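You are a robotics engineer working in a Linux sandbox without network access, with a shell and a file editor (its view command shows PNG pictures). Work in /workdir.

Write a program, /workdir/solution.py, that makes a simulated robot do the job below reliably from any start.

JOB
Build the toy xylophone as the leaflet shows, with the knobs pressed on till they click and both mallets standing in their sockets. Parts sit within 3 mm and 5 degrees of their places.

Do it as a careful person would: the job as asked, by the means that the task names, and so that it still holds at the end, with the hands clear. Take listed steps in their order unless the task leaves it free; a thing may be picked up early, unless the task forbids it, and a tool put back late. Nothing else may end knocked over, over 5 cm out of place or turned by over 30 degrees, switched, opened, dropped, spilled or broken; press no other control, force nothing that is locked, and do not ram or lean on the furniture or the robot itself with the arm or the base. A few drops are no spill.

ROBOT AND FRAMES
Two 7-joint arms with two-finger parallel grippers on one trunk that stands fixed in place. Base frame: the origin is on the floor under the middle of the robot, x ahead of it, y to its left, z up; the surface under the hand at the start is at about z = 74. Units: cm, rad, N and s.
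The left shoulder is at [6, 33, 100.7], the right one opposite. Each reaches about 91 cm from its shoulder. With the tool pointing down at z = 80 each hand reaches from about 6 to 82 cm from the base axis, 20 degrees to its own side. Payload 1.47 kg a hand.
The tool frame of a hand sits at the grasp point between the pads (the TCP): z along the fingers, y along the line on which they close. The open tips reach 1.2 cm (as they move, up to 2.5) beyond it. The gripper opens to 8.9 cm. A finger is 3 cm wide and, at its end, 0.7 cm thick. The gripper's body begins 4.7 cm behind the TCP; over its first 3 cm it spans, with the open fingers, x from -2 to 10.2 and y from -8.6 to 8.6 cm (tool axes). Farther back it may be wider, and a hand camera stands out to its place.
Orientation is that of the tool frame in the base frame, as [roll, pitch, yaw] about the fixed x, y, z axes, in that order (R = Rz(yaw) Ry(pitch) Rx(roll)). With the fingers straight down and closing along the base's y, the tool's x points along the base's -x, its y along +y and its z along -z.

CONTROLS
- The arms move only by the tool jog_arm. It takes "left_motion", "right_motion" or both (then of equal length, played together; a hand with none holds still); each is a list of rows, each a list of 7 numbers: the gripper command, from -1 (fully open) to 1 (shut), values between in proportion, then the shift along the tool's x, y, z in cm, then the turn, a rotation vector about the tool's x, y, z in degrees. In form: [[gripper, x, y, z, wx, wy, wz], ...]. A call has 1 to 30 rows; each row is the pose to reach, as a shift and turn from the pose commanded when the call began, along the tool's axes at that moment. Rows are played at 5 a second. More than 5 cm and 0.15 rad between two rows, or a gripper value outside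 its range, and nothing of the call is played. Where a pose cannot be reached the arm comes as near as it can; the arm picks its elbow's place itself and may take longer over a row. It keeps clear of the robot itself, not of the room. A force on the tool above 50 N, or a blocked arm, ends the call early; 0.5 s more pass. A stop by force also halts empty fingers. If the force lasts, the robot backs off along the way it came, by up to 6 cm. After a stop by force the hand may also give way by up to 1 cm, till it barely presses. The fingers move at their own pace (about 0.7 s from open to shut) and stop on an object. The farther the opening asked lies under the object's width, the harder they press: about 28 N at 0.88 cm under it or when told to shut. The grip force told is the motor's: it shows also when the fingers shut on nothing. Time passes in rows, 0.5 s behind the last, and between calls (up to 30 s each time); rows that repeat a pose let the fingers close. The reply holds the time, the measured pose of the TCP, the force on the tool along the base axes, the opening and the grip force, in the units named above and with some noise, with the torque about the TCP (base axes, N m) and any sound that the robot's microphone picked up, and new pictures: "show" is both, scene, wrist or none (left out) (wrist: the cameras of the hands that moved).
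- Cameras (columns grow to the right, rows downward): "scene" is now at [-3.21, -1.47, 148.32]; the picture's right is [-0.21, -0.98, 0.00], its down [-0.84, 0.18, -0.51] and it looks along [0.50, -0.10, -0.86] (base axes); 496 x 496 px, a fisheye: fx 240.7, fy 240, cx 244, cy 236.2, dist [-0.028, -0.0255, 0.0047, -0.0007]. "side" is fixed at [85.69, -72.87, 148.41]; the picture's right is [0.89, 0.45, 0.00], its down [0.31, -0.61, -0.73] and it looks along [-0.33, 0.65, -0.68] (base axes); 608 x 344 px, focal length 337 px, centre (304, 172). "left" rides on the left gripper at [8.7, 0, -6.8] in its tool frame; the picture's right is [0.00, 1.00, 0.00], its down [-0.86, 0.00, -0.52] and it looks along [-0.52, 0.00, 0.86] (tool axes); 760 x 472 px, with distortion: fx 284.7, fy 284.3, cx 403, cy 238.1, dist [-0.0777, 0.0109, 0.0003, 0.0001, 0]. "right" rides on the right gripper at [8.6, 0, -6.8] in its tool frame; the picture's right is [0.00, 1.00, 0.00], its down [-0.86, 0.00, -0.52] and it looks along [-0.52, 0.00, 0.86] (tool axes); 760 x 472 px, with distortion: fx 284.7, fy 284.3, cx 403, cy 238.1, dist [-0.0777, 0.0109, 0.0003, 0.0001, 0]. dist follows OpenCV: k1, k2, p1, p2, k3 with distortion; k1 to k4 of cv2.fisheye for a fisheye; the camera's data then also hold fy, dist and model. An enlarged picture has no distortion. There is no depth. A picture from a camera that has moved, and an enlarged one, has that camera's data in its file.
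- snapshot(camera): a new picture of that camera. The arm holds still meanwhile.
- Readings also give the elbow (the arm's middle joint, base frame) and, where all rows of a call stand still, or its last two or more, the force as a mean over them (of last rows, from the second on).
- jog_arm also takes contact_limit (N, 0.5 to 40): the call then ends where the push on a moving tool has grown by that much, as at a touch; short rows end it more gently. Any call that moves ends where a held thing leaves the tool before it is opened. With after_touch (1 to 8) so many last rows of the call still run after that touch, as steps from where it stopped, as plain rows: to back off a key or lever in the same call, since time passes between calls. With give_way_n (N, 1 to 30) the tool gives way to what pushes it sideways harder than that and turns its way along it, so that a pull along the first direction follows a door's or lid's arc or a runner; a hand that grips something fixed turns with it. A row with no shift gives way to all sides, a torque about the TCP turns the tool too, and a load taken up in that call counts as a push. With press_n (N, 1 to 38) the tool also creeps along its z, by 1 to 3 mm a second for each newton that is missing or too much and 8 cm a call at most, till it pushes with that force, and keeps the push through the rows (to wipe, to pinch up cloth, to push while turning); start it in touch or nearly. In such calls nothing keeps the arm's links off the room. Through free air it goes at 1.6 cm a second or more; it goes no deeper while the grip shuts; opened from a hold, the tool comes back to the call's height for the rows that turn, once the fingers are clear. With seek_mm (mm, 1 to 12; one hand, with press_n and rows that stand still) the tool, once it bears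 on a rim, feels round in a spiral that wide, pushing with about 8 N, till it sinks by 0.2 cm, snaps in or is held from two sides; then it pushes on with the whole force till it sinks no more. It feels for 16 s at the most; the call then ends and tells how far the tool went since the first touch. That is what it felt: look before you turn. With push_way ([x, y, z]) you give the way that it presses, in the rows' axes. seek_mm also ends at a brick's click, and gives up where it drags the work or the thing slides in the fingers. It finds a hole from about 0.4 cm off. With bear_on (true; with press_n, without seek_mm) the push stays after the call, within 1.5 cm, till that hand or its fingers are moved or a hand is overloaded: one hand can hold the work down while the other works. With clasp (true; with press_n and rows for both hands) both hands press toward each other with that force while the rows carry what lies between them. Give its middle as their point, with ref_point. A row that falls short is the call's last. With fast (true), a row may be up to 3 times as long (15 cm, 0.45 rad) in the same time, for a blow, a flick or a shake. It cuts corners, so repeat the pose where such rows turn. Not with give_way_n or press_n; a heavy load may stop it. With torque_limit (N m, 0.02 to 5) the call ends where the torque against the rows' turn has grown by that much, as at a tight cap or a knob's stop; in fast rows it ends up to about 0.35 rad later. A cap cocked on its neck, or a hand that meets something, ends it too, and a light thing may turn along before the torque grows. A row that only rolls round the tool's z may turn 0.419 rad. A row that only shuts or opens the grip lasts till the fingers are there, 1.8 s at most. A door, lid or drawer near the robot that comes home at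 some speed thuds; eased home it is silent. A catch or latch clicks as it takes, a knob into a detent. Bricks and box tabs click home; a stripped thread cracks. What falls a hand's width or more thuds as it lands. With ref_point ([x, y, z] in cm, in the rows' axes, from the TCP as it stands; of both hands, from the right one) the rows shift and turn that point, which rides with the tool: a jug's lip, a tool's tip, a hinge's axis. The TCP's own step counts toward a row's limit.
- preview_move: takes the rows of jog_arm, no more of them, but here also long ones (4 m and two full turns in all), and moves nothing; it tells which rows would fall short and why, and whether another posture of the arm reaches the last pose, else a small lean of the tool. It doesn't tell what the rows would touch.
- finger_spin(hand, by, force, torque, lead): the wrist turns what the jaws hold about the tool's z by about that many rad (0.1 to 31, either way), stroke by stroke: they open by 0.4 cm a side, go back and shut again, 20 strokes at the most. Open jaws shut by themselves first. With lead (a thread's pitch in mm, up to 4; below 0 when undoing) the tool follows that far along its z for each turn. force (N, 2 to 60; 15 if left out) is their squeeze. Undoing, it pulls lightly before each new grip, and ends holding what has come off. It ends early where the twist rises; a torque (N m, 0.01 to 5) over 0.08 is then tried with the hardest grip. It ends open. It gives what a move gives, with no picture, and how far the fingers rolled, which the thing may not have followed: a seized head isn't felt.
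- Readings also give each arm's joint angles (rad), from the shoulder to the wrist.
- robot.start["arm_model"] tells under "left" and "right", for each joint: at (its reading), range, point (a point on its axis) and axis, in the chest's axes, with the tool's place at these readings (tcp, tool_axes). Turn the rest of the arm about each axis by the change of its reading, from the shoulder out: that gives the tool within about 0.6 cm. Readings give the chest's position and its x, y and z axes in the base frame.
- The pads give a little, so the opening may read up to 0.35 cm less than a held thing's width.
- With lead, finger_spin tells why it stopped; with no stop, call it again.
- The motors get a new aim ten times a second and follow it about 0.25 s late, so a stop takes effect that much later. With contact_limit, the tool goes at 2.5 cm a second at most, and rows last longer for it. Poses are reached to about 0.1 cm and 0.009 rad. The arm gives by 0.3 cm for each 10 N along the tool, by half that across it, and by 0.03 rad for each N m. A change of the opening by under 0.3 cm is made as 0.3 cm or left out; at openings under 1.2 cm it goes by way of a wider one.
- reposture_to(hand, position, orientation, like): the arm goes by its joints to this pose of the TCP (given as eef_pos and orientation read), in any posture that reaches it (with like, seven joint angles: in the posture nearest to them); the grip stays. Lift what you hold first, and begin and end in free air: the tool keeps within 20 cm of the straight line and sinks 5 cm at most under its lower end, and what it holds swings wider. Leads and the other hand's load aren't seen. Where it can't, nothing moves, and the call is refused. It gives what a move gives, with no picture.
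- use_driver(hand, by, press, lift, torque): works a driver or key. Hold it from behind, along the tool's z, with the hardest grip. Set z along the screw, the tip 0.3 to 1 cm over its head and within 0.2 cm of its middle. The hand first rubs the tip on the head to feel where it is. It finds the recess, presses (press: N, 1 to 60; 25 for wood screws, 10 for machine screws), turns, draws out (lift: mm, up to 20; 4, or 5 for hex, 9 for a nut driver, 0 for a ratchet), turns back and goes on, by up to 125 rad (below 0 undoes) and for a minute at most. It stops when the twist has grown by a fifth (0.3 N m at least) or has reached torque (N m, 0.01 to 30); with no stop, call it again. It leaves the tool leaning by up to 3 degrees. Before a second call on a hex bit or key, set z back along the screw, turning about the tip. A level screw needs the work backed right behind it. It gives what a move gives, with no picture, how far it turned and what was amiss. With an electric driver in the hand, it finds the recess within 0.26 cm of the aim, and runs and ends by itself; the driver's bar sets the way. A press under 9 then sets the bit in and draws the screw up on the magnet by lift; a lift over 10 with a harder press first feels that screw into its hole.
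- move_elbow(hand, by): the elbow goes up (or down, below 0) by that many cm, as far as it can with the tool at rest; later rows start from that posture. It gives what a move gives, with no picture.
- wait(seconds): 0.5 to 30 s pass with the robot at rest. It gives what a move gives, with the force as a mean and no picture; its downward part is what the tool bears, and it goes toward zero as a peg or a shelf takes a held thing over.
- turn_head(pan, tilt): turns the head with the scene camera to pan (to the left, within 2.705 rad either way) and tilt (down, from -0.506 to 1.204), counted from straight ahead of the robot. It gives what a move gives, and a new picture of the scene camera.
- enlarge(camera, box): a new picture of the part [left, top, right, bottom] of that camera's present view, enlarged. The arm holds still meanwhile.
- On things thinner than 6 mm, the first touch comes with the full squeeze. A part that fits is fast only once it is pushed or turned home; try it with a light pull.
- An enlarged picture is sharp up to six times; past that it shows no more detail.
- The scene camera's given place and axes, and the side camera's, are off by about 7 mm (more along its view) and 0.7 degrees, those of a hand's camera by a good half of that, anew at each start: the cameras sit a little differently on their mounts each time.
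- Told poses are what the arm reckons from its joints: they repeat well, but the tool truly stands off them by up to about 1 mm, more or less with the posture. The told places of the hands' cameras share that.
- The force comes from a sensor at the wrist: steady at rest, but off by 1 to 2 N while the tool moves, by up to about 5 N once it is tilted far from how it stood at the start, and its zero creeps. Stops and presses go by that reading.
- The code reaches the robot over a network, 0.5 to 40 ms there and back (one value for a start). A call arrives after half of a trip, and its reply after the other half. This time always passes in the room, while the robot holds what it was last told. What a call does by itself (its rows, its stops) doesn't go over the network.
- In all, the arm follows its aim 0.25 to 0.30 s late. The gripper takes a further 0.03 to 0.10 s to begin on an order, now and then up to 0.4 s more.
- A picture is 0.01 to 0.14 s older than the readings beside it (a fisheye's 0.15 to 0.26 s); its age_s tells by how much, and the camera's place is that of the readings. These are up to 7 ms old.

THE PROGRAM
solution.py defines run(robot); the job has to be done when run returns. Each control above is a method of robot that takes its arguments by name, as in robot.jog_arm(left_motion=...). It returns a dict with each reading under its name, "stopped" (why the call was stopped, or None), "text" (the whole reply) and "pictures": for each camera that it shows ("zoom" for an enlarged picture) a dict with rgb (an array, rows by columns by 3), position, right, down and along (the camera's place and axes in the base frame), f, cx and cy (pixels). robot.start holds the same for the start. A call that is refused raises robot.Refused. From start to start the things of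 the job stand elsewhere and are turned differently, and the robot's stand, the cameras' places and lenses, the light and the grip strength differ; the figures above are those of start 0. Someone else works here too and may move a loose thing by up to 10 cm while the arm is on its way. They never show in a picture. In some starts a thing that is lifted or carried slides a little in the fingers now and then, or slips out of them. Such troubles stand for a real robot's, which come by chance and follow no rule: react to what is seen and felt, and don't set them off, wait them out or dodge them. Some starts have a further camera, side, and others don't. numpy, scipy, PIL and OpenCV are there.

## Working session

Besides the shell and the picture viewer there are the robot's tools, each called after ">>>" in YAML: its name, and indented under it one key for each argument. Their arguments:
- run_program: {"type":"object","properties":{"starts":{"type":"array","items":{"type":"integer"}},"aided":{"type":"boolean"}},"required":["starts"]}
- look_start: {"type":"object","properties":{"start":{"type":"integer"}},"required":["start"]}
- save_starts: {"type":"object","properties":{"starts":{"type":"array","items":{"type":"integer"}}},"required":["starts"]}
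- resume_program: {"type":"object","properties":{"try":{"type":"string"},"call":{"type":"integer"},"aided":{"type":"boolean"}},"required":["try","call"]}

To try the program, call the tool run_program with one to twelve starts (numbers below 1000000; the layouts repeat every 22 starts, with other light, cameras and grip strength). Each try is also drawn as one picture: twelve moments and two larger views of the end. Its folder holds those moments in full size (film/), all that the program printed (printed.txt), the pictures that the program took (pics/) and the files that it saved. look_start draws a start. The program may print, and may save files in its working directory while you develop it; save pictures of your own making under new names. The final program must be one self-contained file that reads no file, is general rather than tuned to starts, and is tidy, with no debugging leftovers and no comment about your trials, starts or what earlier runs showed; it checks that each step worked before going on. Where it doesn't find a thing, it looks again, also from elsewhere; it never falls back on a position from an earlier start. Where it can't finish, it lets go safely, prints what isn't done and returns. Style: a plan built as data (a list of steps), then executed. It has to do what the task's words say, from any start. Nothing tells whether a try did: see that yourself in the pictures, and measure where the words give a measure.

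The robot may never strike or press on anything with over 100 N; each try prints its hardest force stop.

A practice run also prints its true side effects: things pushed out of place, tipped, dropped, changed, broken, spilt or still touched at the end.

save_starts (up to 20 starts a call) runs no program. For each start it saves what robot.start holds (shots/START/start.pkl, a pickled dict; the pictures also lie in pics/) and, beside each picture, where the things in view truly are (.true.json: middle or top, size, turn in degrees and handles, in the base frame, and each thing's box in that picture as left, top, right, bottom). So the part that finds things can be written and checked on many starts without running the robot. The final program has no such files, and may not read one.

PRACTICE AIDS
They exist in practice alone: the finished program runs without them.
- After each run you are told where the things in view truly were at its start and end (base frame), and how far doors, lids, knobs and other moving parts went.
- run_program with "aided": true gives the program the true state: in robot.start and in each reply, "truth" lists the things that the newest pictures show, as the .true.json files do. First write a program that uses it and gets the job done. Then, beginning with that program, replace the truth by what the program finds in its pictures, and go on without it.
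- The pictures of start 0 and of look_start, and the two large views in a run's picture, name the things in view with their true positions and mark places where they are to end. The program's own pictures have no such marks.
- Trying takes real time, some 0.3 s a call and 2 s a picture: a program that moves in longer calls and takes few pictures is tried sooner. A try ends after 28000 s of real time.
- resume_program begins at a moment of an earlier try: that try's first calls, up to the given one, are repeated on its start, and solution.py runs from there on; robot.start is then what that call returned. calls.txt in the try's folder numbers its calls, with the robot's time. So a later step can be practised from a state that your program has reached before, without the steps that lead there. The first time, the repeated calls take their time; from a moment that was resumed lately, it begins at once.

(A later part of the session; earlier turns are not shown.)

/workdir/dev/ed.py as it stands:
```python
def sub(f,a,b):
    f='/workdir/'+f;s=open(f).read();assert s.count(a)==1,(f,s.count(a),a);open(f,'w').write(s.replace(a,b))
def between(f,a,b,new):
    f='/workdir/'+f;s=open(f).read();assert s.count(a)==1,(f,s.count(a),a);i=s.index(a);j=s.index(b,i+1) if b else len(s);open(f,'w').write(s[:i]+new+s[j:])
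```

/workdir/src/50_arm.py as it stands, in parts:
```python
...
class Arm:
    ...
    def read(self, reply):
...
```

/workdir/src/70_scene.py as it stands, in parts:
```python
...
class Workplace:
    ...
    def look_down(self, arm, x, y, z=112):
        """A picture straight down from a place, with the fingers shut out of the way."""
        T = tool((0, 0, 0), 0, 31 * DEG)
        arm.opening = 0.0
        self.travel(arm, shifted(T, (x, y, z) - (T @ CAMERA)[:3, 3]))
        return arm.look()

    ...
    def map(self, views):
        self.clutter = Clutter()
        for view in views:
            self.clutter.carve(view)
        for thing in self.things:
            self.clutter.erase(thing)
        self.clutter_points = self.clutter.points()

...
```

```bash
cd /workdir && cat src/40_find.py src/70_scene.py dev/hooks.py dev/run_survey.py dev/build.sh dev/load.py dev/ed.py dev/t5.py
```

```text
# ---------------------------------------------------------------- finding things

SURE = 0.6      # the share of its outline that proves a thing


def patches(view, materials, z):
    """The outlines of the patches of these colours, laid onto a level plane."""
    mask = cv2.morphologyEx(view.mask(materials), cv2.MORPH_CLOSE, np.ones((3, 3), np.uint8))
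    mask[view.silhouette(view.own, 5) > 0] = 0
    for contour in cv2.findContours(mask, cv2.RETR_EXTERNAL, cv2.CHAIN_APPROX_NONE)[0]:
        if len(contour) > 15:
            yield view.on_plane(contour[:, 0], z)[:, :2].clip(-200, 200).astype(np.float32)


def guesses(view, kind):
    """Rough poses of such things, from patches of the right colour and size."""
    if kind is LEAFLET:
        for patch in patches(view, kind.paints, TABLE_Z):
            corners = cv2.approxPolyDP(patch, 0.8, True)[:, 0]
            for a, b in zip(corners, np.roll(corners, 1, 0)):
                if abs(norm(a - b) - 2 * kind.bounds[1, 1]) < 3 and abs(unit(a - b)[0]) < 0.6:
                    yield upright(*(a + b) / 2, TABLE_Z, np.arctan((b - a)[0] / (a - b)[1]))
        return
    mark = kind.solids[0]
    z = TABLE_Z + 0.5 * (kind is MALLET)
    size = (kind.bounds[1] - kind.bounds[0])[:2]
    for patch in patches(view, kind.paints, z + mark.centre[2]):
        centre, sides, angle = cv2.minAreaRect(patch)
        slant = norm(centre - view.eye[:2]) / (view.eye[2] - z)
        excess = np.sort(sides)[::-1] - size
        if slant < 1.6 and (excess > -0.4 - 0.12 * size).all() and (excess < 1.5 + 3 * slant).all():
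            yaw = (angle + 90 * (sides[0] < sides[1])) * DEG
            for turn in (0, np.pi) if kind.turns == 1 else (0,):
                yield upright(*centre, z, yaw + turn)


def clash(thing, others):
    """Whether the middle of a thing lies within another thing."""
    middle = apply(thing.pose, thing.solids[0].centre)
    return any(other.solids[0].distance(apply(inv(other.pose), middle)) < 0.2 for other in others)


def detect(views, kind, solids, others):
    """All things of a kind that the pictures show, apart from the other things."""
    tries = [(norm(T[:3, 3] - view.eye), view, T) for view in views for T in guesses(view, kind)]
    scene, found = [(thing.pose, thing.solids) for thing in others], []
    lean = 0.02 if kind is MALLET else 0.006
    for _, view, T in sorted(tries, key=lambda t: t[0]):
        if clash(Thing(kind, T, solids), others + [thing for share, thing in found if share > 0.9]):
            continue
        estimate = resting(T, solids, (3, 3, 0.25, lean, lean, 0.3))
        fit([view], [estimate], scene)
        if estimate.share > SURE:
            mark = solids[0].centre
            seen = view.project(apply(estimate.pose, mark))
            T = upright(*view.on_plane(seen, T[2, 3] + mark[2])[:2], T[2, 3], yaw_of(estimate.pose))
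            found.append((estimate.share, Thing(kind, T @ pose(-mark * (1, 1, 0)), solids)))
    things = []
    for share, thing in sorted(found, key=lambda f: -f[0]):
        if not clash(thing, others + things):
            thing.share = share  #dbg
            things.append(thing)
    return things


class Clutter:
    """Heights of whatever else stands about: space is free where the table was seen through it."""
    CELL, TALL = 0.5, 70.0
    XS, YS = np.arange(0, 110, CELL), np.arange(-85, 80, CELL)
    LEVELS = (0, *range(1, 14), *range(14, 32, 2))

    def __init__(self):
        self.cells = grid(self.XS, self.YS)
        self.heights = np.full(len(self.cells), self.TALL)

    def carve(self, view):
        clear = cv2.erode(view.mask(["table"]), np.ones((3, 3), np.uint8))
        clear[view.silhouette(view.own, 6) > 0] = 0
        for level in self.LEVELS:
            cells = np.nonzero(self.heights > level)[0]
            points = np.c_[self.cells[cells], np.full(len(cells), TABLE_Z + level)]
            pixels = view.project(points)
            shown = view.inside(pixels) & ((points - view.eye) @ view.pose[:3, 2] > 5)
            column, row = pixels[shown].round().astype(int).T
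            self.heights[cells[shown][clear[row, column] > 0]] = level

    def erase(self, thing):
        """Takes a known thing out of the map."""
        x, y, _ = apply(inv(thing.pose), np.c_[self.cells, np.full(len(self.cells), TABLE_Z)]).T
        low, high = thing.kind.bounds + [[-1.5], [1.5]]
        self.heights[(x > low[0]) & (x < high[0]) & (y > low[1]) & (y < high[1])] = 0

    def is_bare(self, points):
        cells = np.searchsorted(self.XS, points[:, 0]) * len(self.YS)
        return not self.heights[cells + np.searchsorted(self.YS, points[:, 1])].any()

    def points(self):
        """Points on the surface of the clutter; beside the robot, walls are taken to run on."""
        heights = self.heights.reshape(len(self.XS), -1).copy()
        near = np.searchsorted(self.XS, (36, 44))
        heights[:near[0]] = self.TALL * (heights[near[0]:near[1]] == self.TALL).all(0)
        heights = ndimage.grey_opening(heights, 2)
        top, foot = heights.ravel(), ndimage.grey_erosion(heights, 3).ravel()
        return np.concatenate([np.c_[self.cells[on], np.full(on.sum(), TABLE_Z + z)]
                               for z in (*np.arange(1, 15, 0.5), *np.arange(15, self.TALL))
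                               for on in [(foot <= z) & (z <= top)]])


# ---------------------------------------------------------------- the workplace

class Workplace:
    """The two arms, and what is known of the table."""

    def __init__(self, robot):
        self.arms = [Arm(robot, side) for side in ("left", "right")]
        self.things, self.base = [], None
        self.clutter, self.clutter_points = Clutter(), np.zeros((0, 3))

    def scene(self, *without):
        return [(thing.pose, thing.solids) for thing in self.things if thing not in without]

    def obstacles(self, arm, *without):
        return Obstacles(np.concatenate(
            [self.clutter_points] + [other.skin() for other in self.arms if other is not arm]
            + [thing.skin for thing in self.things if thing not in without]))

    def travel(self, arm, goal, held=None, load=()):
        """Takes a hand through free air; `load` is the bulk of what it holds."""
        solids = hand_solids(max(arm.gap, arm.opening)) + CAMERA_BODY + list(load)
        obstacles = self.obstacles(arm, held)
        found = obstacles.route(arm.chain, arm.joints, arm.aim, goal, solids)
        if found is None:
            arm.raise_elbow()
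            log("elbow", arm.joints)  #dbg
            found = obstacles.route(arm.chain, arm.joints, arm.aim, goal, solids)
        if found is None:
            raise Trouble(f"the {arm.side} arm finds no clear way")
        if not arm.play(found[0]):
            raise Trouble(f"the {arm.side} arm was stopped: {arm.reply['stopped']}")

    def park(self, arm, swivel=0.0):
        if apart(arm.aim, arm.rest)[0] > 1:
            self.travel(arm, arm.rest)
        joints = arm.chain.posture(arm.rest, swivel)
        if np.abs(joints - arm.joints).max() > 0.05:
            arm.take_posture(arm.rest, joints)

    def look_down(self, arm, x, y, z=112):
        """A picture straight down from a place, with the fingers shut out of the way."""
        T = tool((0, 0, 0), 0, 31 * DEG)
        arm.opening = 0.0
        self.travel(arm, shifted(T, (x, y, z) - (T @ CAMERA)[:3, 3]))
        return arm.look()

    def calibrate(self, arm, views):
        """Finds how the camera sits on the hand, from three pictures of the base."""
        found = detect(views, BASE, BASE.solids, [])
        if not found:
            return False
        centre, close = found[0].place, []
        bearing = np.arctan2(*(centre - arm.chain.shoulder)[1::-1])
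        arm.opening = OPEN
        for yaw in bearing + arm.chain.outward * np.array([105, 0, -105]) * DEG:
            aside = 3 * np.array([np.cos(yaw), np.sin(yaw)])
            self.travel(arm, arm.chain.drawn_in(tool((*centre[:2] + aside, TABLE_Z + 20), yaw)))
            close.append(arm.look())
        base = resting(found[0].pose, BASE.solids, (3, 3, 0.01, 0.001, 0.001, 0.3))
        mount = Estimate(np.eye(4), [0.5] * 3 + [0.005] * 3)
        fit(close, [base], [], (20, 12, 6, 3, 2), mount)
        log("mount", arm.side, twist(mount.pose) * [1, 1, 1, 57.3, 57.3, 57.3], base.pose[:3, 3], yaw_of(base.pose) / DEG, base.share)  #dbg
        views += close
        if base.share > 0.8:
            arm.mount = mount.pose
        for view in views:
            view.pose = view.told @ arm.mount
        return base.share > 0.8

    def map(self, views):
        self.clutter = Clutter()
        for view in views:
            self.clutter.carve(view)
        for thing in self.things:
            self.clutter.erase(thing)
        self.clutter_points = self.clutter.points()

    def survey(self):
        """Calibrates both cameras and maps the table."""
        views = []
        for arm in self.arms:
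            arm.take_posture(arm.rest, arm.chain.posture(arm.rest))
        for arm in self.arms:
            side, own = arm.chain.outward, [arm.look()]
            for shift in (0, 6, -6):
                own += [self.look_down(arm, x, side * (y + shift))
                        for x, y in ((58, 33), (77, 33), (73, 5), (53, 5))]
                self.map(views + own)
                if self.calibrate(arm, own):
                    break
            else:
                raise Trouble("the base was not found")
            self.park(arm)
            views += own
        for kind in (BASE, LEAFLET, HOLDER, *PARTS):
            self.things += detect(views, kind, kind.solids, self.things)[:kind.count]
        self.base = self.things[0]
        self.map(views)




import pickle, time
np.set_printoptions(precision=2, suppress=True, linewidth=200)
SHOTS, NOW = [], [0.0]
def log(*a):
    print(f"[{NOW[0]:.0f}|{len(SHOTS)}]", *[round(float(x), 2) if isinstance(x, (float, np.floating)) else x for x in a], flush=True)
def note(arm, reply):
    NOW[0] = reply["time_s"]
    odd = [l for l in reply["text"].split("\n") if l and not l.startswith(("left_", "right_", "time_s", "chest", "head")) and "picture" not in l]
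    extra = {k: reply[k] for k in reply if not k.startswith(("left_", "right_")) and k not in ("stopped", "text", "time_s", "chest position", "chest axes", "head pan, tilt", "pictures", "arm_model", "truth")}
    if (reply["stopped"] or odd or extra) and reply["time_s"] > 0: log("  !", arm.side, reply["stopped"], [o[:150] for o in odd if not reply["stopped"] or reply["stopped"] not in o], extra or "", arm.force)
def keep(arm, picture):
    SHOTS.append(dict(side=arm.side, pic={k: v for k, v in picture.items() if k != "rgb"}, gap=arm.gap, gain=arm.gain, mount=arm.mount, q=arm.joints, aim=arm.aim))
    if KEEP_RGB: SHOTS[-1]["pic"] = picture
KEEP_RGB = True
def dump(w):
    return dict(things=[(t.kind.name, t.pose) for t in w.things], heights=w.clutter.heights, mounts=[a.mount for a in w.arms], joints=[a.joints for a in w.arms])
def run(robot):
    w = Workplace(robot)
    try:
        w.survey()
        log("missing", [k.name for k in (BASE, LEAFLET, HOLDER, *PARTS) if sum(t.kind is k for t in w.things) < k.count], sorted((round(t.share, 2), t.kind.name) for t in w.things)[:2])
    finally:
        pickle.dump(dict(shots=SHOTS, **dump(w)), open("log.pkl", "wb"))
#!/bin/bash
# dev build: build.sh dev/run_x.py ; final: build.sh final
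cd /workdir
if [ "$1" = final ]; then cat src/*.py | grep -v '#dbg$' > solution.py; else cat src/*.py dev/hooks.py $1 > solution.py; fi
python3 -m py_compile solution.py && wc -l solution.py; rm -rf __pycache__
import pickle,sys,glob,time,json
sys.path.insert(0,'/workdir/dev');from mont import mont
exec(compile(''.join(open(f).read() for f in sorted(glob.glob('/workdir/src/*.py'))+['/workdir/dev/hooks.py']),'solution','exec'))
np.set_printoptions(precision=2,suppress=True,linewidth=200)
def sub(f,a,b):
    f='/workdir/'+f;s=open(f).read();assert s.count(a)==1,(f,s.count(a),a);open(f,'w').write(s.replace(a,b))
def between(f,a,b,new):
    f='/workdir/'+f;s=open(f).read();assert s.count(a)==1,(f,s.count(a),a);i=s.index(a);j=s.index(b,i+1) if b else len(s);open(f,'w').write(s[:i]+new+s[j:])
exec(open('dev/load.py').read())
class R: start=pickle.load(open('shots/0/start.pkl','rb'))
w=Workplace(R)
for a in w.arms:
    for sw in(0,.3,.6,-.3):
        q=a.chain.posture(a.rest,sw);b=a.chain.balls(q);print(a.side,sw,q,'elbow',a.chain.forward(q)[0][3],'ymax',(abs(b[:,1])+b[:,3]).max())
    a.joints=a.chain.posture(a.rest);a.aim=a.rest
for a in w.arms:
    s=a.chain.outward;T=tool((0,0,0),0,31*DEG)
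    goals=[shifted(T,(x,s*y,112)-(T@CAMERA)[:3,3]) for x,y in((58, 33), (77, 33), (73, 5), (53, 5))]
    c=np.array([45,-10*s]);bear=np.arctan2(c[1]-33*s,c[0]-6)
    goals+=[tool((*c,94),bear+d*DEG) for d in(-105,0,105)]+[a.rest]
    for g in goals:
        t=time.time();r=w.obstacles(a).route(a.chain,a.joints,a.aim,g,hand_solids(OPEN)+CAMERA_BODY);t=time.time()-t
        if r is None: print('none');continue
        q=a.joints;ym=0
        for P in r[0]: q=a.chain.follow(q,P);b=a.chain.balls(q);ym=max(ym,(s*b[:,1]+b[:,3]).max())
        a.joints=r[1];a.aim=g;print(a.side,len(r[0]),r[1],round(ym,1),round(t,2))
```

```bash
cd /workdir && cat src/50_arm.py
```

```text
# ---------------------------------------------------------------- the arms

STRETCH = 64.9          # from the shoulder to the wrist, at the most
WRIST_BACK, WRIST_SIDE = 24.7, 7.6


class Chain:
    """The kinematics and the bulk of one arm."""

    def __init__(self, model, chest):
        self.at, self.limits = np.array(model["at"]), np.array(model["range"])
        self.points = apply(chest, model["point"])
        self.axes = unit(np.array(model["axis"])) @ chest[:3, :3].T
        home = pose(model["tcp"])
        home[:3, :3] = Rotation.from_matrix(np.array(model["tool_axes"]).T).as_matrix()
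        self.home, self.shoulder = chest @ home, self.points[0]
        self.outward = np.sign(self.shoulder[1])

    def forward(self, q):
        """A point on each joint's axis, those axes, and the pose of the tool."""
        T, points, axes = np.eye(4), np.empty((7, 3)), np.empty((7, 3))
        for k, (point, axis) in enumerate(zip(self.points, self.axes)):
            points[k], axes[k] = T[:3, :3] @ point + T[:3, 3], T[:3, :3] @ axis
            turn = pose(turn=axis * (q[k] - self.at[k]))
            turn[:3, 3] = point - turn[:3, :3] @ point
            T = T @ turn
        return points, axes, T @ self.home

    def follow(self, q, goal, rounds=12):
        """The joints after the least motion to a pose; None if it is out of reach."""
        for _ in range(rounds):
            points, axes, T = self.forward(q)
            error = np.r_[(goal[:3, 3] - T[:3, 3]) / 100,
                          cv2.Rodrigues(goal[:3, :3] @ T[:3, :3].T)[0].ravel()]
            if norm(error[:3]) < 5e-4 and norm(error[3:]) < 3e-3:
                free = (q > self.limits[:, 0] + 0.1) & (q < self.limits[:, 1] - 0.1)
                return q if free.all() else None
            J = np.r_[np.cross(axes, T[:3, 3] - points).T / 100, axes.T]
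            step = J.T @ np.linalg.solve(J @ J.T + 2e-5 * np.eye(6), error)
            q = q + step / max(1, norm(step) / 0.4)
        return None

    def balls(self, q):
        """Balls (x, y, z, radius) that hold the links."""
        points, axes, T = self.forward(q)
        shoulder, upper, elbow, wrist = points[[1, 2, 3, 5]]
        back = axes[4] * (axes[4] @ (elbow - wrist))
        flange = T[:3, 3] - WRIST_BACK * T[:3, 2]
        knuckle, joint = self.outward * axes[3], self.outward * axes[5]
        balls = [(*(shoulder + s * (upper - shoulder)), 6.0) for s in (0.3, 0.6, 0.9)]
        balls += [(*elbow, 5.8), (*(elbow + 7.5 * knuckle), 5.8), (*wrist, 5.0),
                  (*((flange + wrist) / 2), 4.8), (*(flange - T[:3, 2]), 5.0),
                  (*(flange + 3 * T[:3, 2]), 4.6)]
        balls += [(*(wrist + s * back + out * knuckle), 5.2)
                  for s, out in ((0.88, 8), (0.78, 7), (0.72, 2), (0.6, 0), (0.5, 0))]
        balls += [(*(wrist + s * back + out * joint), 4.4)
                  for s, out in ((0.4, 0.5), (0.3, 2.5), (0.2, 5.5), (0.1, 7), (0, 7))]
        return np.array(balls)

    def stretch(self, T):
        """The least distance from shoulder to wrist, and the last joint's angle, at a pose."""
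        x, y, z = (T[:3, 3] - self.shoulder) @ T[:3, :3]
        return np.hypot(z - WRIST_BACK, np.hypot(x, y) - WRIST_SIDE), np.arctan2(y, x)

    def outward_of(self, T):
        """The level way from the shoulder to the flange."""
        return (T[:3, 3] - WRIST_BACK * T[:3, 2] - self.shoulder) * (1, 1, 0)

    def strain(self, T):
        """How awkward a pose is; infinite where it is out of reach."""
        stretch, roll = self.stretch(T)
        if stretch > STRETCH - 0.4 or abs(roll) > 160 * DEG:
            return np.inf
        return (0.1 * max(stretch - 60, 0) ** 2 + max(abs(roll) / DEG - 80, 0) / 40
                + 0.15 * max(30 - norm(self.outward_of(T)), 0))

    def drawn_in(self, T):
        """The pose, moved toward the shoulder as far as it is out of reach."""
        for _ in range(3):
            excess = max(self.stretch(T)[0] - STRETCH + 0.6, 0)
            T = shifted(T, -excess * unit(self.outward_of(T)))
        return T

    def line(self, A, B):
        """Rows from one pose to another, turning the way round that the wrist allows."""
        ends = []
        for T in (A, B):
            yaw, pitch, roll = tool_angles(T)
            bearing = np.arctan2(*self.outward_of(T)[1::-1])
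            ends.append(np.r_[T[:3, 3], bearing + wrap(yaw - bearing), pitch, roll])
        way = ends[1] - ends[0]
        rows = int(max(norm(way[:3]) / 4, np.abs(way[3:]).sum() / 0.14)) + 1
        return [tool(v[:3], *v[3:]) for v in np.linspace(*ends, rows + 1)[1:]]

    def posture(self, T, swivel=0.0):
        """Joint angles for a pose, with the elbow up, or swung inward by the swivel."""
        q = np.array([-swivel, -0.2, swivel, 2.0, 0, 1.2, 0])
        for row in self.line(self.forward(q)[2], T):
            q = q if q is None else self.follow(q, row)
        return q


class Obstacles:
    """Points that an arm has to keep clear of."""
    AMPLE = 1.5
    MARGINS = {"hand": 0.4}

    def __init__(self, points):
        self.points, self.tree = points, cKDTree(points, balanced_tree=False)

    def room(self, T, solids):
        """How far solids at the pose T stay from the obstacles, at most AMPLE."""
        centres, least = apply(T, [solid.centre for solid in solids]), self.AMPLE
        nearest = self.tree.query(centres, distance_upper_bound=20)[0]
        for solid, centre, distance in zip(solids, centres, nearest):
            margin = self.MARGINS.get(solid.material, 0)
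            reach = solid.radius + margin + max(least, 0)
            if centre[2] - reach < TABLE_Z > apply(T, solid.points)[:, 2].min() - 2 * margin:
                return -1.0
            if distance < reach:
                near = self.points[self.tree.query_ball_point(centre, reach)]
                least = min(least, solid.distance(apply(inv(T), near)).min() - margin)
        return least

    def drive(self, chain, q, poses, solids, room):
        """The joints after going through the poses; None if it falls short or comes too near."""
        for A, B in zip(poses, poses[1:]):
            if any(self.room(blend(A, B, s), solids) < room for s in (1, 2 / 3, 1 / 3)):
                return None
        for T in poses[1:]:
            q = chain.follow(q, T)
            if q is None:
                return None
            balls = chain.balls(q)
            nearest = self.tree.query(balls[:, :3], distance_upper_bound=9)[0]
            if (np.minimum(nearest, balls[:, 2] - TABLE_Z) < balls[:, 3] + 0.8).any():
                return None
        return q

    def route(self, chain, q, A, B, solids):
        """Rows that lead clear from A to B, and the joints at their end; None if there are none."""
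        room = min(0.9, self.room(A, solids) - 0.1, self.room(B, solids) - 0.1)
        top = max(A[2, 3], B[2, 3])
        ways = [[raised(A, up * (A[2, 3] < 100)), raised(B, up * (B[2, 3] < 100))] for up in (3, 9)]
        for z in (top + up for up in (0, 6, 12, 20) if top + up < 116):
            a, b = raised(A, z - A[2, 3]), raised(B, z - B[2, 3])
            middle = chain.line(a, b)
            middle = middle[len(middle) // 2]
            ways += [[a, b], [a, shifted(middle, (44 - middle[0, 3], -0.3 * middle[1, 3], 0)), b]]
        for way in [[]] * bool(apart(A, B)[0] < 4) + ways:
            stops = [A, *map(chain.drawn_in, way), B]
            poses = [A] + [row for a, b in zip(stops, stops[1:]) for row in chain.line(a, b) + [b]]
            end = self.drive(chain, q, poses, solids, room)
            if end is not None:
                return poses[1:], end
        return None


class Arm:
    """One arm with its hand and camera. `aim` is the pose last commanded."""

    def __init__(self, robot, side):
        self.robot, self.side = robot, side
        chest = pose(robot.start["chest position"])
        chest[:3, :3] = Rotation.from_matrix(np.array(robot.start["chest axes"]).T).as_matrix()
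        self.chain = Chain(robot.start["arm_model"][side], chest)
        self.rest = tool((41, 33, 110) if side == "left" else (38, -42, 110), 0)
        self.mount, self.gain = np.eye(4), np.ones(3, np.float32)
        self.read(robot.start)
        self.aim, self.opening = self.measured, OPEN

    def read(self, reply):
        self.measured = pose(reply[f"{self.side}_eef_pos"])
        angles = reply[f"{self.side}_orientation"]
        self.measured[:3, :3] = Rotation.from_euler("xyz", angles).as_matrix()
        self.joints = np.array(reply[f"{self.side}_joint angles"])
        self.gap = float(np.clip(reply[f"{self.side}_finger_gap"], 0, OPEN))
        self.force = np.array(reply[f"{self.side}_contact_force"])
        self.reply = reply
        note(self, reply)  #dbg

    def play(self, poses, **options):
        """Goes through the poses; tells whether it got to the last one without a stop."""
        for k in range(0, len(poses), 30):
            rows = [[1 - 2 * self.opening / OPEN, *step[:3], *step[3:] / DEG]
                    for step in (twist(inv(self.aim) @ T) for T in poses[k:k + 30])]
            self.read(self.robot.jog_arm(**{f"{self.side}_motion": rows}, **options))
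            self.aim = poses[k + len(rows) - 1]
            if self.reply["stopped"] or "out of reach" in self.reply["text"]:
                self.aim = self.measured
                return False
        return True

    def glide(self, goal, step=1.0, **options):
        """Goes straight to a near pose in short rows."""
        distance, angle = apart(self.aim, goal)
        rows = int(max(distance / step, angle / 0.06)) + 1
        return self.play([blend(self.aim, goal, (k + 1) / rows) for k in range(rows)], **options)

    def feel(self, goal, limit, step):
        """Goes straight to a pose, but stops at a touch; tells how far it fell short."""
        start = self.aim
        if self.glide(goal, step, contact_limit=limit):
            return 0.0
        way = goal[:3, 3] - start[:3, 3]
        share = np.clip((self.measured[:3, 3] - start[:3, 3]) @ way / (way @ way), 0, 1)
        if "row's line" in (self.reply["stopped"] or ""):
            self.aim = blend(start, goal, share)
        return (1 - share) * norm(way)

    def grip(self, opening):
        self.opening = opening
        self.play([self.aim] * 2)

    def take_posture(self, T, joints):
        angles = Rotation.from_matrix(T[:3, :3]).as_euler("xyz")
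        self.read(self.robot.reposture_to(hand=self.side, position=list(T[:3, 3]),
                                          orientation=list(angles), like=list(joints)))
        self.aim = self.measured if self.reply["stopped"] else T

    def raise_elbow(self):
        self.read(self.robot.move_elbow(hand=self.side, by=20))

    def look(self):
        self.play([self.aim] * 2, show="wrist")
        picture = self.reply["pictures"][self.side]
        self.gain = balance(picture["rgb"], self.gain)
        keep(self, picture)  #dbg
        return View(picture, self.gain, self.mount, self.gap)

    def skin(self):
        """Points round the whole arm, at a safe distance."""
        hand = [(*apply(self.aim, at), 6.0) for at in ((0, 0, -2), (0, 0, -11), (7, 0, -9))]
        balls = np.r_[self.chain.balls(self.joints), hand]
        ways = unit(grid(*[np.linspace(-1, 1, 6)] * 3))
        return (balls[:, None, :3] + (balls[:, None, 3:] + 2.5) * ways).reshape(-1, 3)
```

View /workdir/start0/pics/000_scene.png

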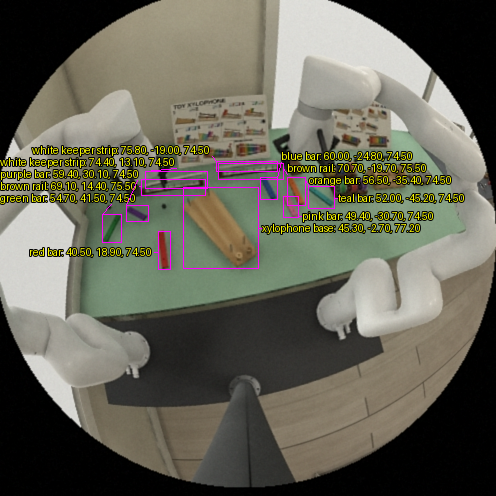

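View /workdir/start0/pics/000_left.png

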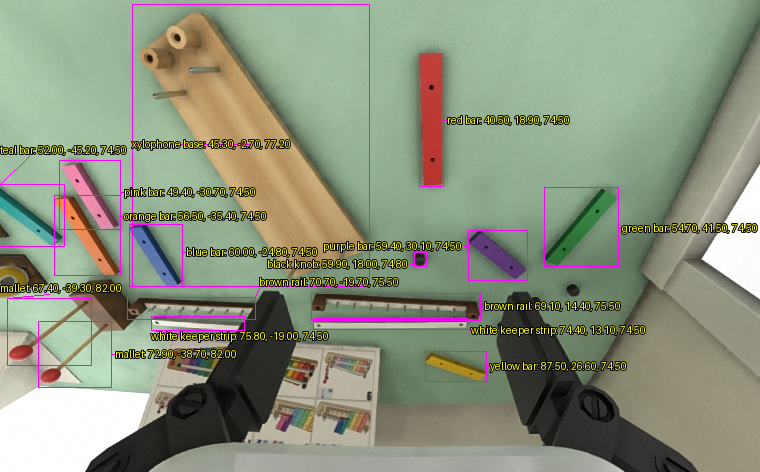

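```bash
cd /workdir && cat dev/viz.py dev/tfind.py dev/mont.py; ls runs runs/010_start0; python3 - <<'E'
import json
d=json.load(open('shots/0/pics/000_scene.true.json'))
print(json.dumps(d)[:3500])
E
```

```text
def overlay(v,items,scene=(),reach=3,S=3,crop=True,lines=False):
    im=cv2.resize(np.clip(v.rgb,0,255).astype(np.uint8),None,fx=S,fy=S,interpolation=cv2.INTER_CUBIC);allp=[]
    for T,sol in items:
        sc=list(scene)+[i for i in items if i[1] is not sol or i[0] is not T]
        for p in clear_outline(v,T,sol,sc,3.0 if len(sol)<5 else 5.0)[1]: cv2.circle(im,tuple(((p+.5)*S).astype(int)),1,(255,255,255),-1);allp.append(p)
        m=match(v,T,sol,sc,reach)
        for p,e,n in zip(v.project(apply(T,m.points)),m.errors(T),m.normals):
            q=((p+.5)*S).astype(int);cv2.line(im,tuple(q),tuple((q-n*e*S*5).astype(int)),(255,0,0),1);cv2.circle(im,tuple(q),1,(0,0,255),-1)
    if crop and allp:
        a=np.maximum(0,(np.min(allp,0)-15)*S).astype(int);b=((np.max(allp,0)+15)*S).astype(int);im=im[a[1]:b[1],a[0]:b[0]]
    return im
def labelim(v):
    return np.array(list(COLOURS.values())+[(255,0,255)],np.uint8)[v.labels]
exec(open('dev/load.py').read())
def truth(st):
    out={}
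    for f in glob.glob(f'shots/{st%22}/pics/*.true.json'):
        for t in json.load(open(f))['things']: out[(t['name'],tuple(t['centre']))]=t
    return list(out.values())
def topview(things,cl,S=4):
    im=cv2.applyColorMap(np.uint8(np.clip(cl.heights.reshape(len(cl.XS),-1)[::-1,::-1]*10,0,255)),cv2.COLORMAP_BONE);im=cv2.resize(im,None,fx=S/2,fy=S/2,interpolation=0)
    for t in things:
        for s in t.solids:
            p=apply(t.pose,s.points);p=np.c_[(80-p[:,1])*S,(110-p[:,0])*S].astype(np.int32)
            cv2.polylines(im,[cv2.convexHull(p)],True,tuple(int(min(255,c*1.3+20)) for c in COLOURS.get(s.material,(200,200,200))),1)
    return im
if __name__=='__main__':
  ims=[]
  for st in map(int,sys.argv[1:]):
    log=pickle.load(open(f'runs/008_start{st}/log.pkl','rb'));t0=time.time()
    V={h:[View(l['pic'],balance(l['pic']['rgb'],np.ones(3,np.float32)),np.eye(4),8.88) for l in log if l['side']==h] for h in('left','right')}
    for h,vs in V.items():
        b=detect(vs,BASE,BASE.solids,[])
        if not b: print(st,h,'NO BASE');continue
        m=Estimate(np.eye(4),[.6]*3+[.01]*3);e=resting(b[0].pose,BASE.solids,(3,3,.01,.001,.001,.3))
        fit(vs[-3:],[e],[],(16,10,5,3,2),m)
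        for v in vs:v.pose=v.told@m.pose
        print(st,h,len(b),'mount',twist(m.pose)*[1,1,1,57.3,57.3,57.3],'base',e.pose[:3,3],np.degrees(yaw_of(e.pose)).round(2),round(e.share,2))
    t1=time.time();vs=V['left']+V['right'];things=[]
    for k in[BASE,LEAFLET,HOLDER,MALLET,RAIL,*BARS,KEEPER,KNOB]:
        f=detect(vs,k,k.solids,things);things+=f[:k.count]
        if len(f)!=k.count: print('  ',k.name,len(f),[(t.place.round(1),round(t.share,2)) for t in f])
    err=[]
    for t in truth(st):
        c=[norm(x.place[:2]-t['centre'][:2]) for x in things if x.kind.name.split()[-1] in t['name']]
        err.append((round(min(c,default=99),2),t['name']))
    print('   worst',[(float(a),b) for a,b in sorted(err)[-2:]],'low',sorted((round(t.share,2),t.kind.name) for t in things)[:4]);t2=time.time()
    cl=Clutter()
    for v in vs: cl.carve(v,things)
    P=cl.points(things);print('   times',round(t1-t0,1),round(t2-t1,1),round(time.time()-t2,1),len(P));ims.append(topview(things,cl))
  cv2.imwrite("dev/a.png",np.vstack([np.hstack(ims[i:i+2]) for i in range(0,min(6,len(ims)-1),2)])[:,:,::-1])
import numpy as np,cv2
def mont(ims,cols=3,path='/workdir/dev/a.png',w=500,labels=None):
    out=[]
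    for k,im in enumerate(ims):
        h=int(w*472/760);s=min(w/im.shape[1],h/im.shape[0])
        r=cv2.resize(im,None,fx=s,fy=s,interpolation=cv2.INTER_AREA if s<1 else cv2.INTER_CUBIC);c=np.zeros((h,w,3),np.uint8);c[:min(h,r.shape[0]),:min(w,r.shape[1])]=r[:h,:w]
        if labels: cv2.putText(c,str(labels[k]),(3,16),0,.55,(255,255,0),2)
        out.append(c)
    while len(out)%cols: out.append(out[0]*0)
    cv2.imwrite(path,np.vstack([np.hstack(out[i:i+cols]) for i in range(0,len(out),cols)])[:,:,::-1])
runs:
003_start0
004_start0
005_start0
006_start0
007_start0
007_start3
008_start0
008_start1
008_start10
008_start2
008_start3
008_start4
008_start5
008_start6
008_start7
008_start8
008_start9
009_start0
010_start0
010_start1

runs/010_start0:
calls.txt
film
film.png
log.pkl
pics
printed.txt
solution.py
{"time_s": 0.0, "things": [{"name": "xylophone base", "centre": [45.3, -2.7, 77.2], "size": [33.4, 13.8, 6.5], "yaw": -156.0, "tilt": 0, "foot_top_z": [74.0, 80.5], "box": [183, 187, 258, 268]}, {"name": "brown rail", "centre": [69.1, 14.4, 75.5], "size": [27.7, 1.4, 2.9], "yaw": -94.0, "tilt": 0, "foot_top_z": [74.0, 76.9], "box": [141, 179, 205, 195]}, {"name": "brown rail", "centre": [70.7, -19.7, 75.5], "size": [27.7, 1.4, 2.9], "yaw": -91.0, "tilt": 0, "foot_top_z": [74.0, 76.9], "box": [218, 163, 283, 179]}, {"name": "red bar", "centre": [40.5, 18.9, 74.5], "size": [2.4, 15.0, 1.0], "yaw": -86.0, "tilt": 0, "foot_top_z": [74.0, 75.0], "box": [158, 231, 170, 269]}, {"name": "orange bar", "centre": [56.5, -35.4, 74.5], "size": [2.4, 14.3, 1.0], "yaw": -89.0, "tilt": 0, "foot_top_z": [74.0, 75.0], "box": [287, 177, 305, 205]}, {"name": "yellow bar", "centre": [87.5, 26.6, 74.5], "size": [2.4, 13.6, 1.0], "yaw": -29.0, "tilt": 0, "foot_top_z": [74.0, 75.0]}, {"name":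 "green bar", "centre": [54.7, 41.5, 74.5], "size": [2.4, 12.9, 1.0], "yaw": 65.0, "tilt": 0, "foot_top_z": [74.0, 75.0], "box": [102, 214, 121, 242]}, {"name": "teal bar", "centre": [52.0, -45.2, 74.5], "size": [2.4, 12.2, 1.0], "yaw": -59.0, "tilt": 0, "foot_top_z": [74.0, 75.0], "box": [308, 186, 334, 208]}, {"name": "blue bar", "centre": [60.0, -24.8, 74.5], "size": [2.4, 11.5, 1.0], "yaw": -84.0, "tilt": 0, "foot_top_z": [74.0, 75.0], "box": [260, 177, 277, 199]}, {"name": "purple bar", "centre": [59.4, 30.1, 74.5], "size": [2.4, 10.8, 1.0], "yaw": 141.0, "tilt": 0, "foot_top_z": [74.0, 75.0], "box": [126, 205, 148, 221]}, {"name": "pink bar", "centre": [49.4, -30.7, 74.5], "size": [2.4, 10.1, 1.0], "yaw": -86.0, "tilt": 0, "foot_top_z": [74.0, 75.0], "box": [283, 196, 298, 217]}, {"name": "white keeper strip", "centre": [74.4, 13.1, 74.5], "size": [27.7, 1.4, 1.0], "yaw": -89.0, "tilt": 0, "foot_top_z": [74.0, 75.0], "box": [145, 171, 207, 188]}, {"name": "white keeper strip", "centre": [75.8, -19.0, 74.5], "size": [27.7, 1.4, 1.0], "yaw": -93.0, "tilt": 0, "foot_top_z": [74.0, 75.0], "box": [216, 161, 277, 171]}, {"name": "mallet", "centre": [67.4, -39.3, 82.0], "size": [2.2, 2.2, 15.0], "yaw": 97.0, "tilt": 0, "foot_top_z": [74.5, 89.5]}, {"name": "mallet", "centre": [72.9, -38.7, 82.0], "size": [2.2, 2.2, 15.0], "yaw": 97.0, "tilt": 0, "foot_top_z": [74.5, 89.5]}, {"name": "black knob", "centre": [59.9, 18.0, 74.8], "size": [1.8, 1.8, 1.7], "yaw": 140.0, "tilt": 0, "foot_top_z": [74.0, 75.7]}]}
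```

```bash
cd /workdir && python3 - <<'E'
exec(open('dev/ed.py').read())
between('src/70_scene.py','            for shift in (0, 6, -6):','                if self.calibrate','''            for shift in (0, 6, -6):
                self.clutter_points = np.zeros((0, 3))
                own += [self.look_down(arm, x, side * (y + shift))
                        for x, y in ((58, 33), (77, 33), (73, 5), (53, 5))]
                self.map(views + own)
''')
sub('dev/hooks.py','''and "picture" not in l]''','''and "picture" not in l and "joints allow" not in l]''')
sub('dev/hooks.py','''if not k.startswith(("left_", "right_")) and''','''if not k.startswith(("left_", "right_")) and "joints allow" not in k and''')
E
grep -n "joints allow" runs/010_start0/printed.txt | head -3; dev/build.sh dev/run_survey.py
```

```text
1:[8|0]   ! left None ["left joints allow a turn about the tool's z of: [4.363, -4.363]"] {"left joints allow a turn about the tool's z of": [4.363, -4.363]} [-0.2  0.2  0.1]
2:[11|1]   ! left None ["left joints allow a turn about the tool's z of: [3.84, -3.84]"] {"left joints allow a turn about the tool's z of": [3.84, -3.84]} [-1.  -0.1  0. ]
3:[12|1]   ! left None ["left joints allow a turn about the tool's z of: [3.84, -3.84]"] {"left joints allow a turn about the tool's z of": [3.84, -3.84]} [-1.1 -0.2  0.1]
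1119 solution.py
```

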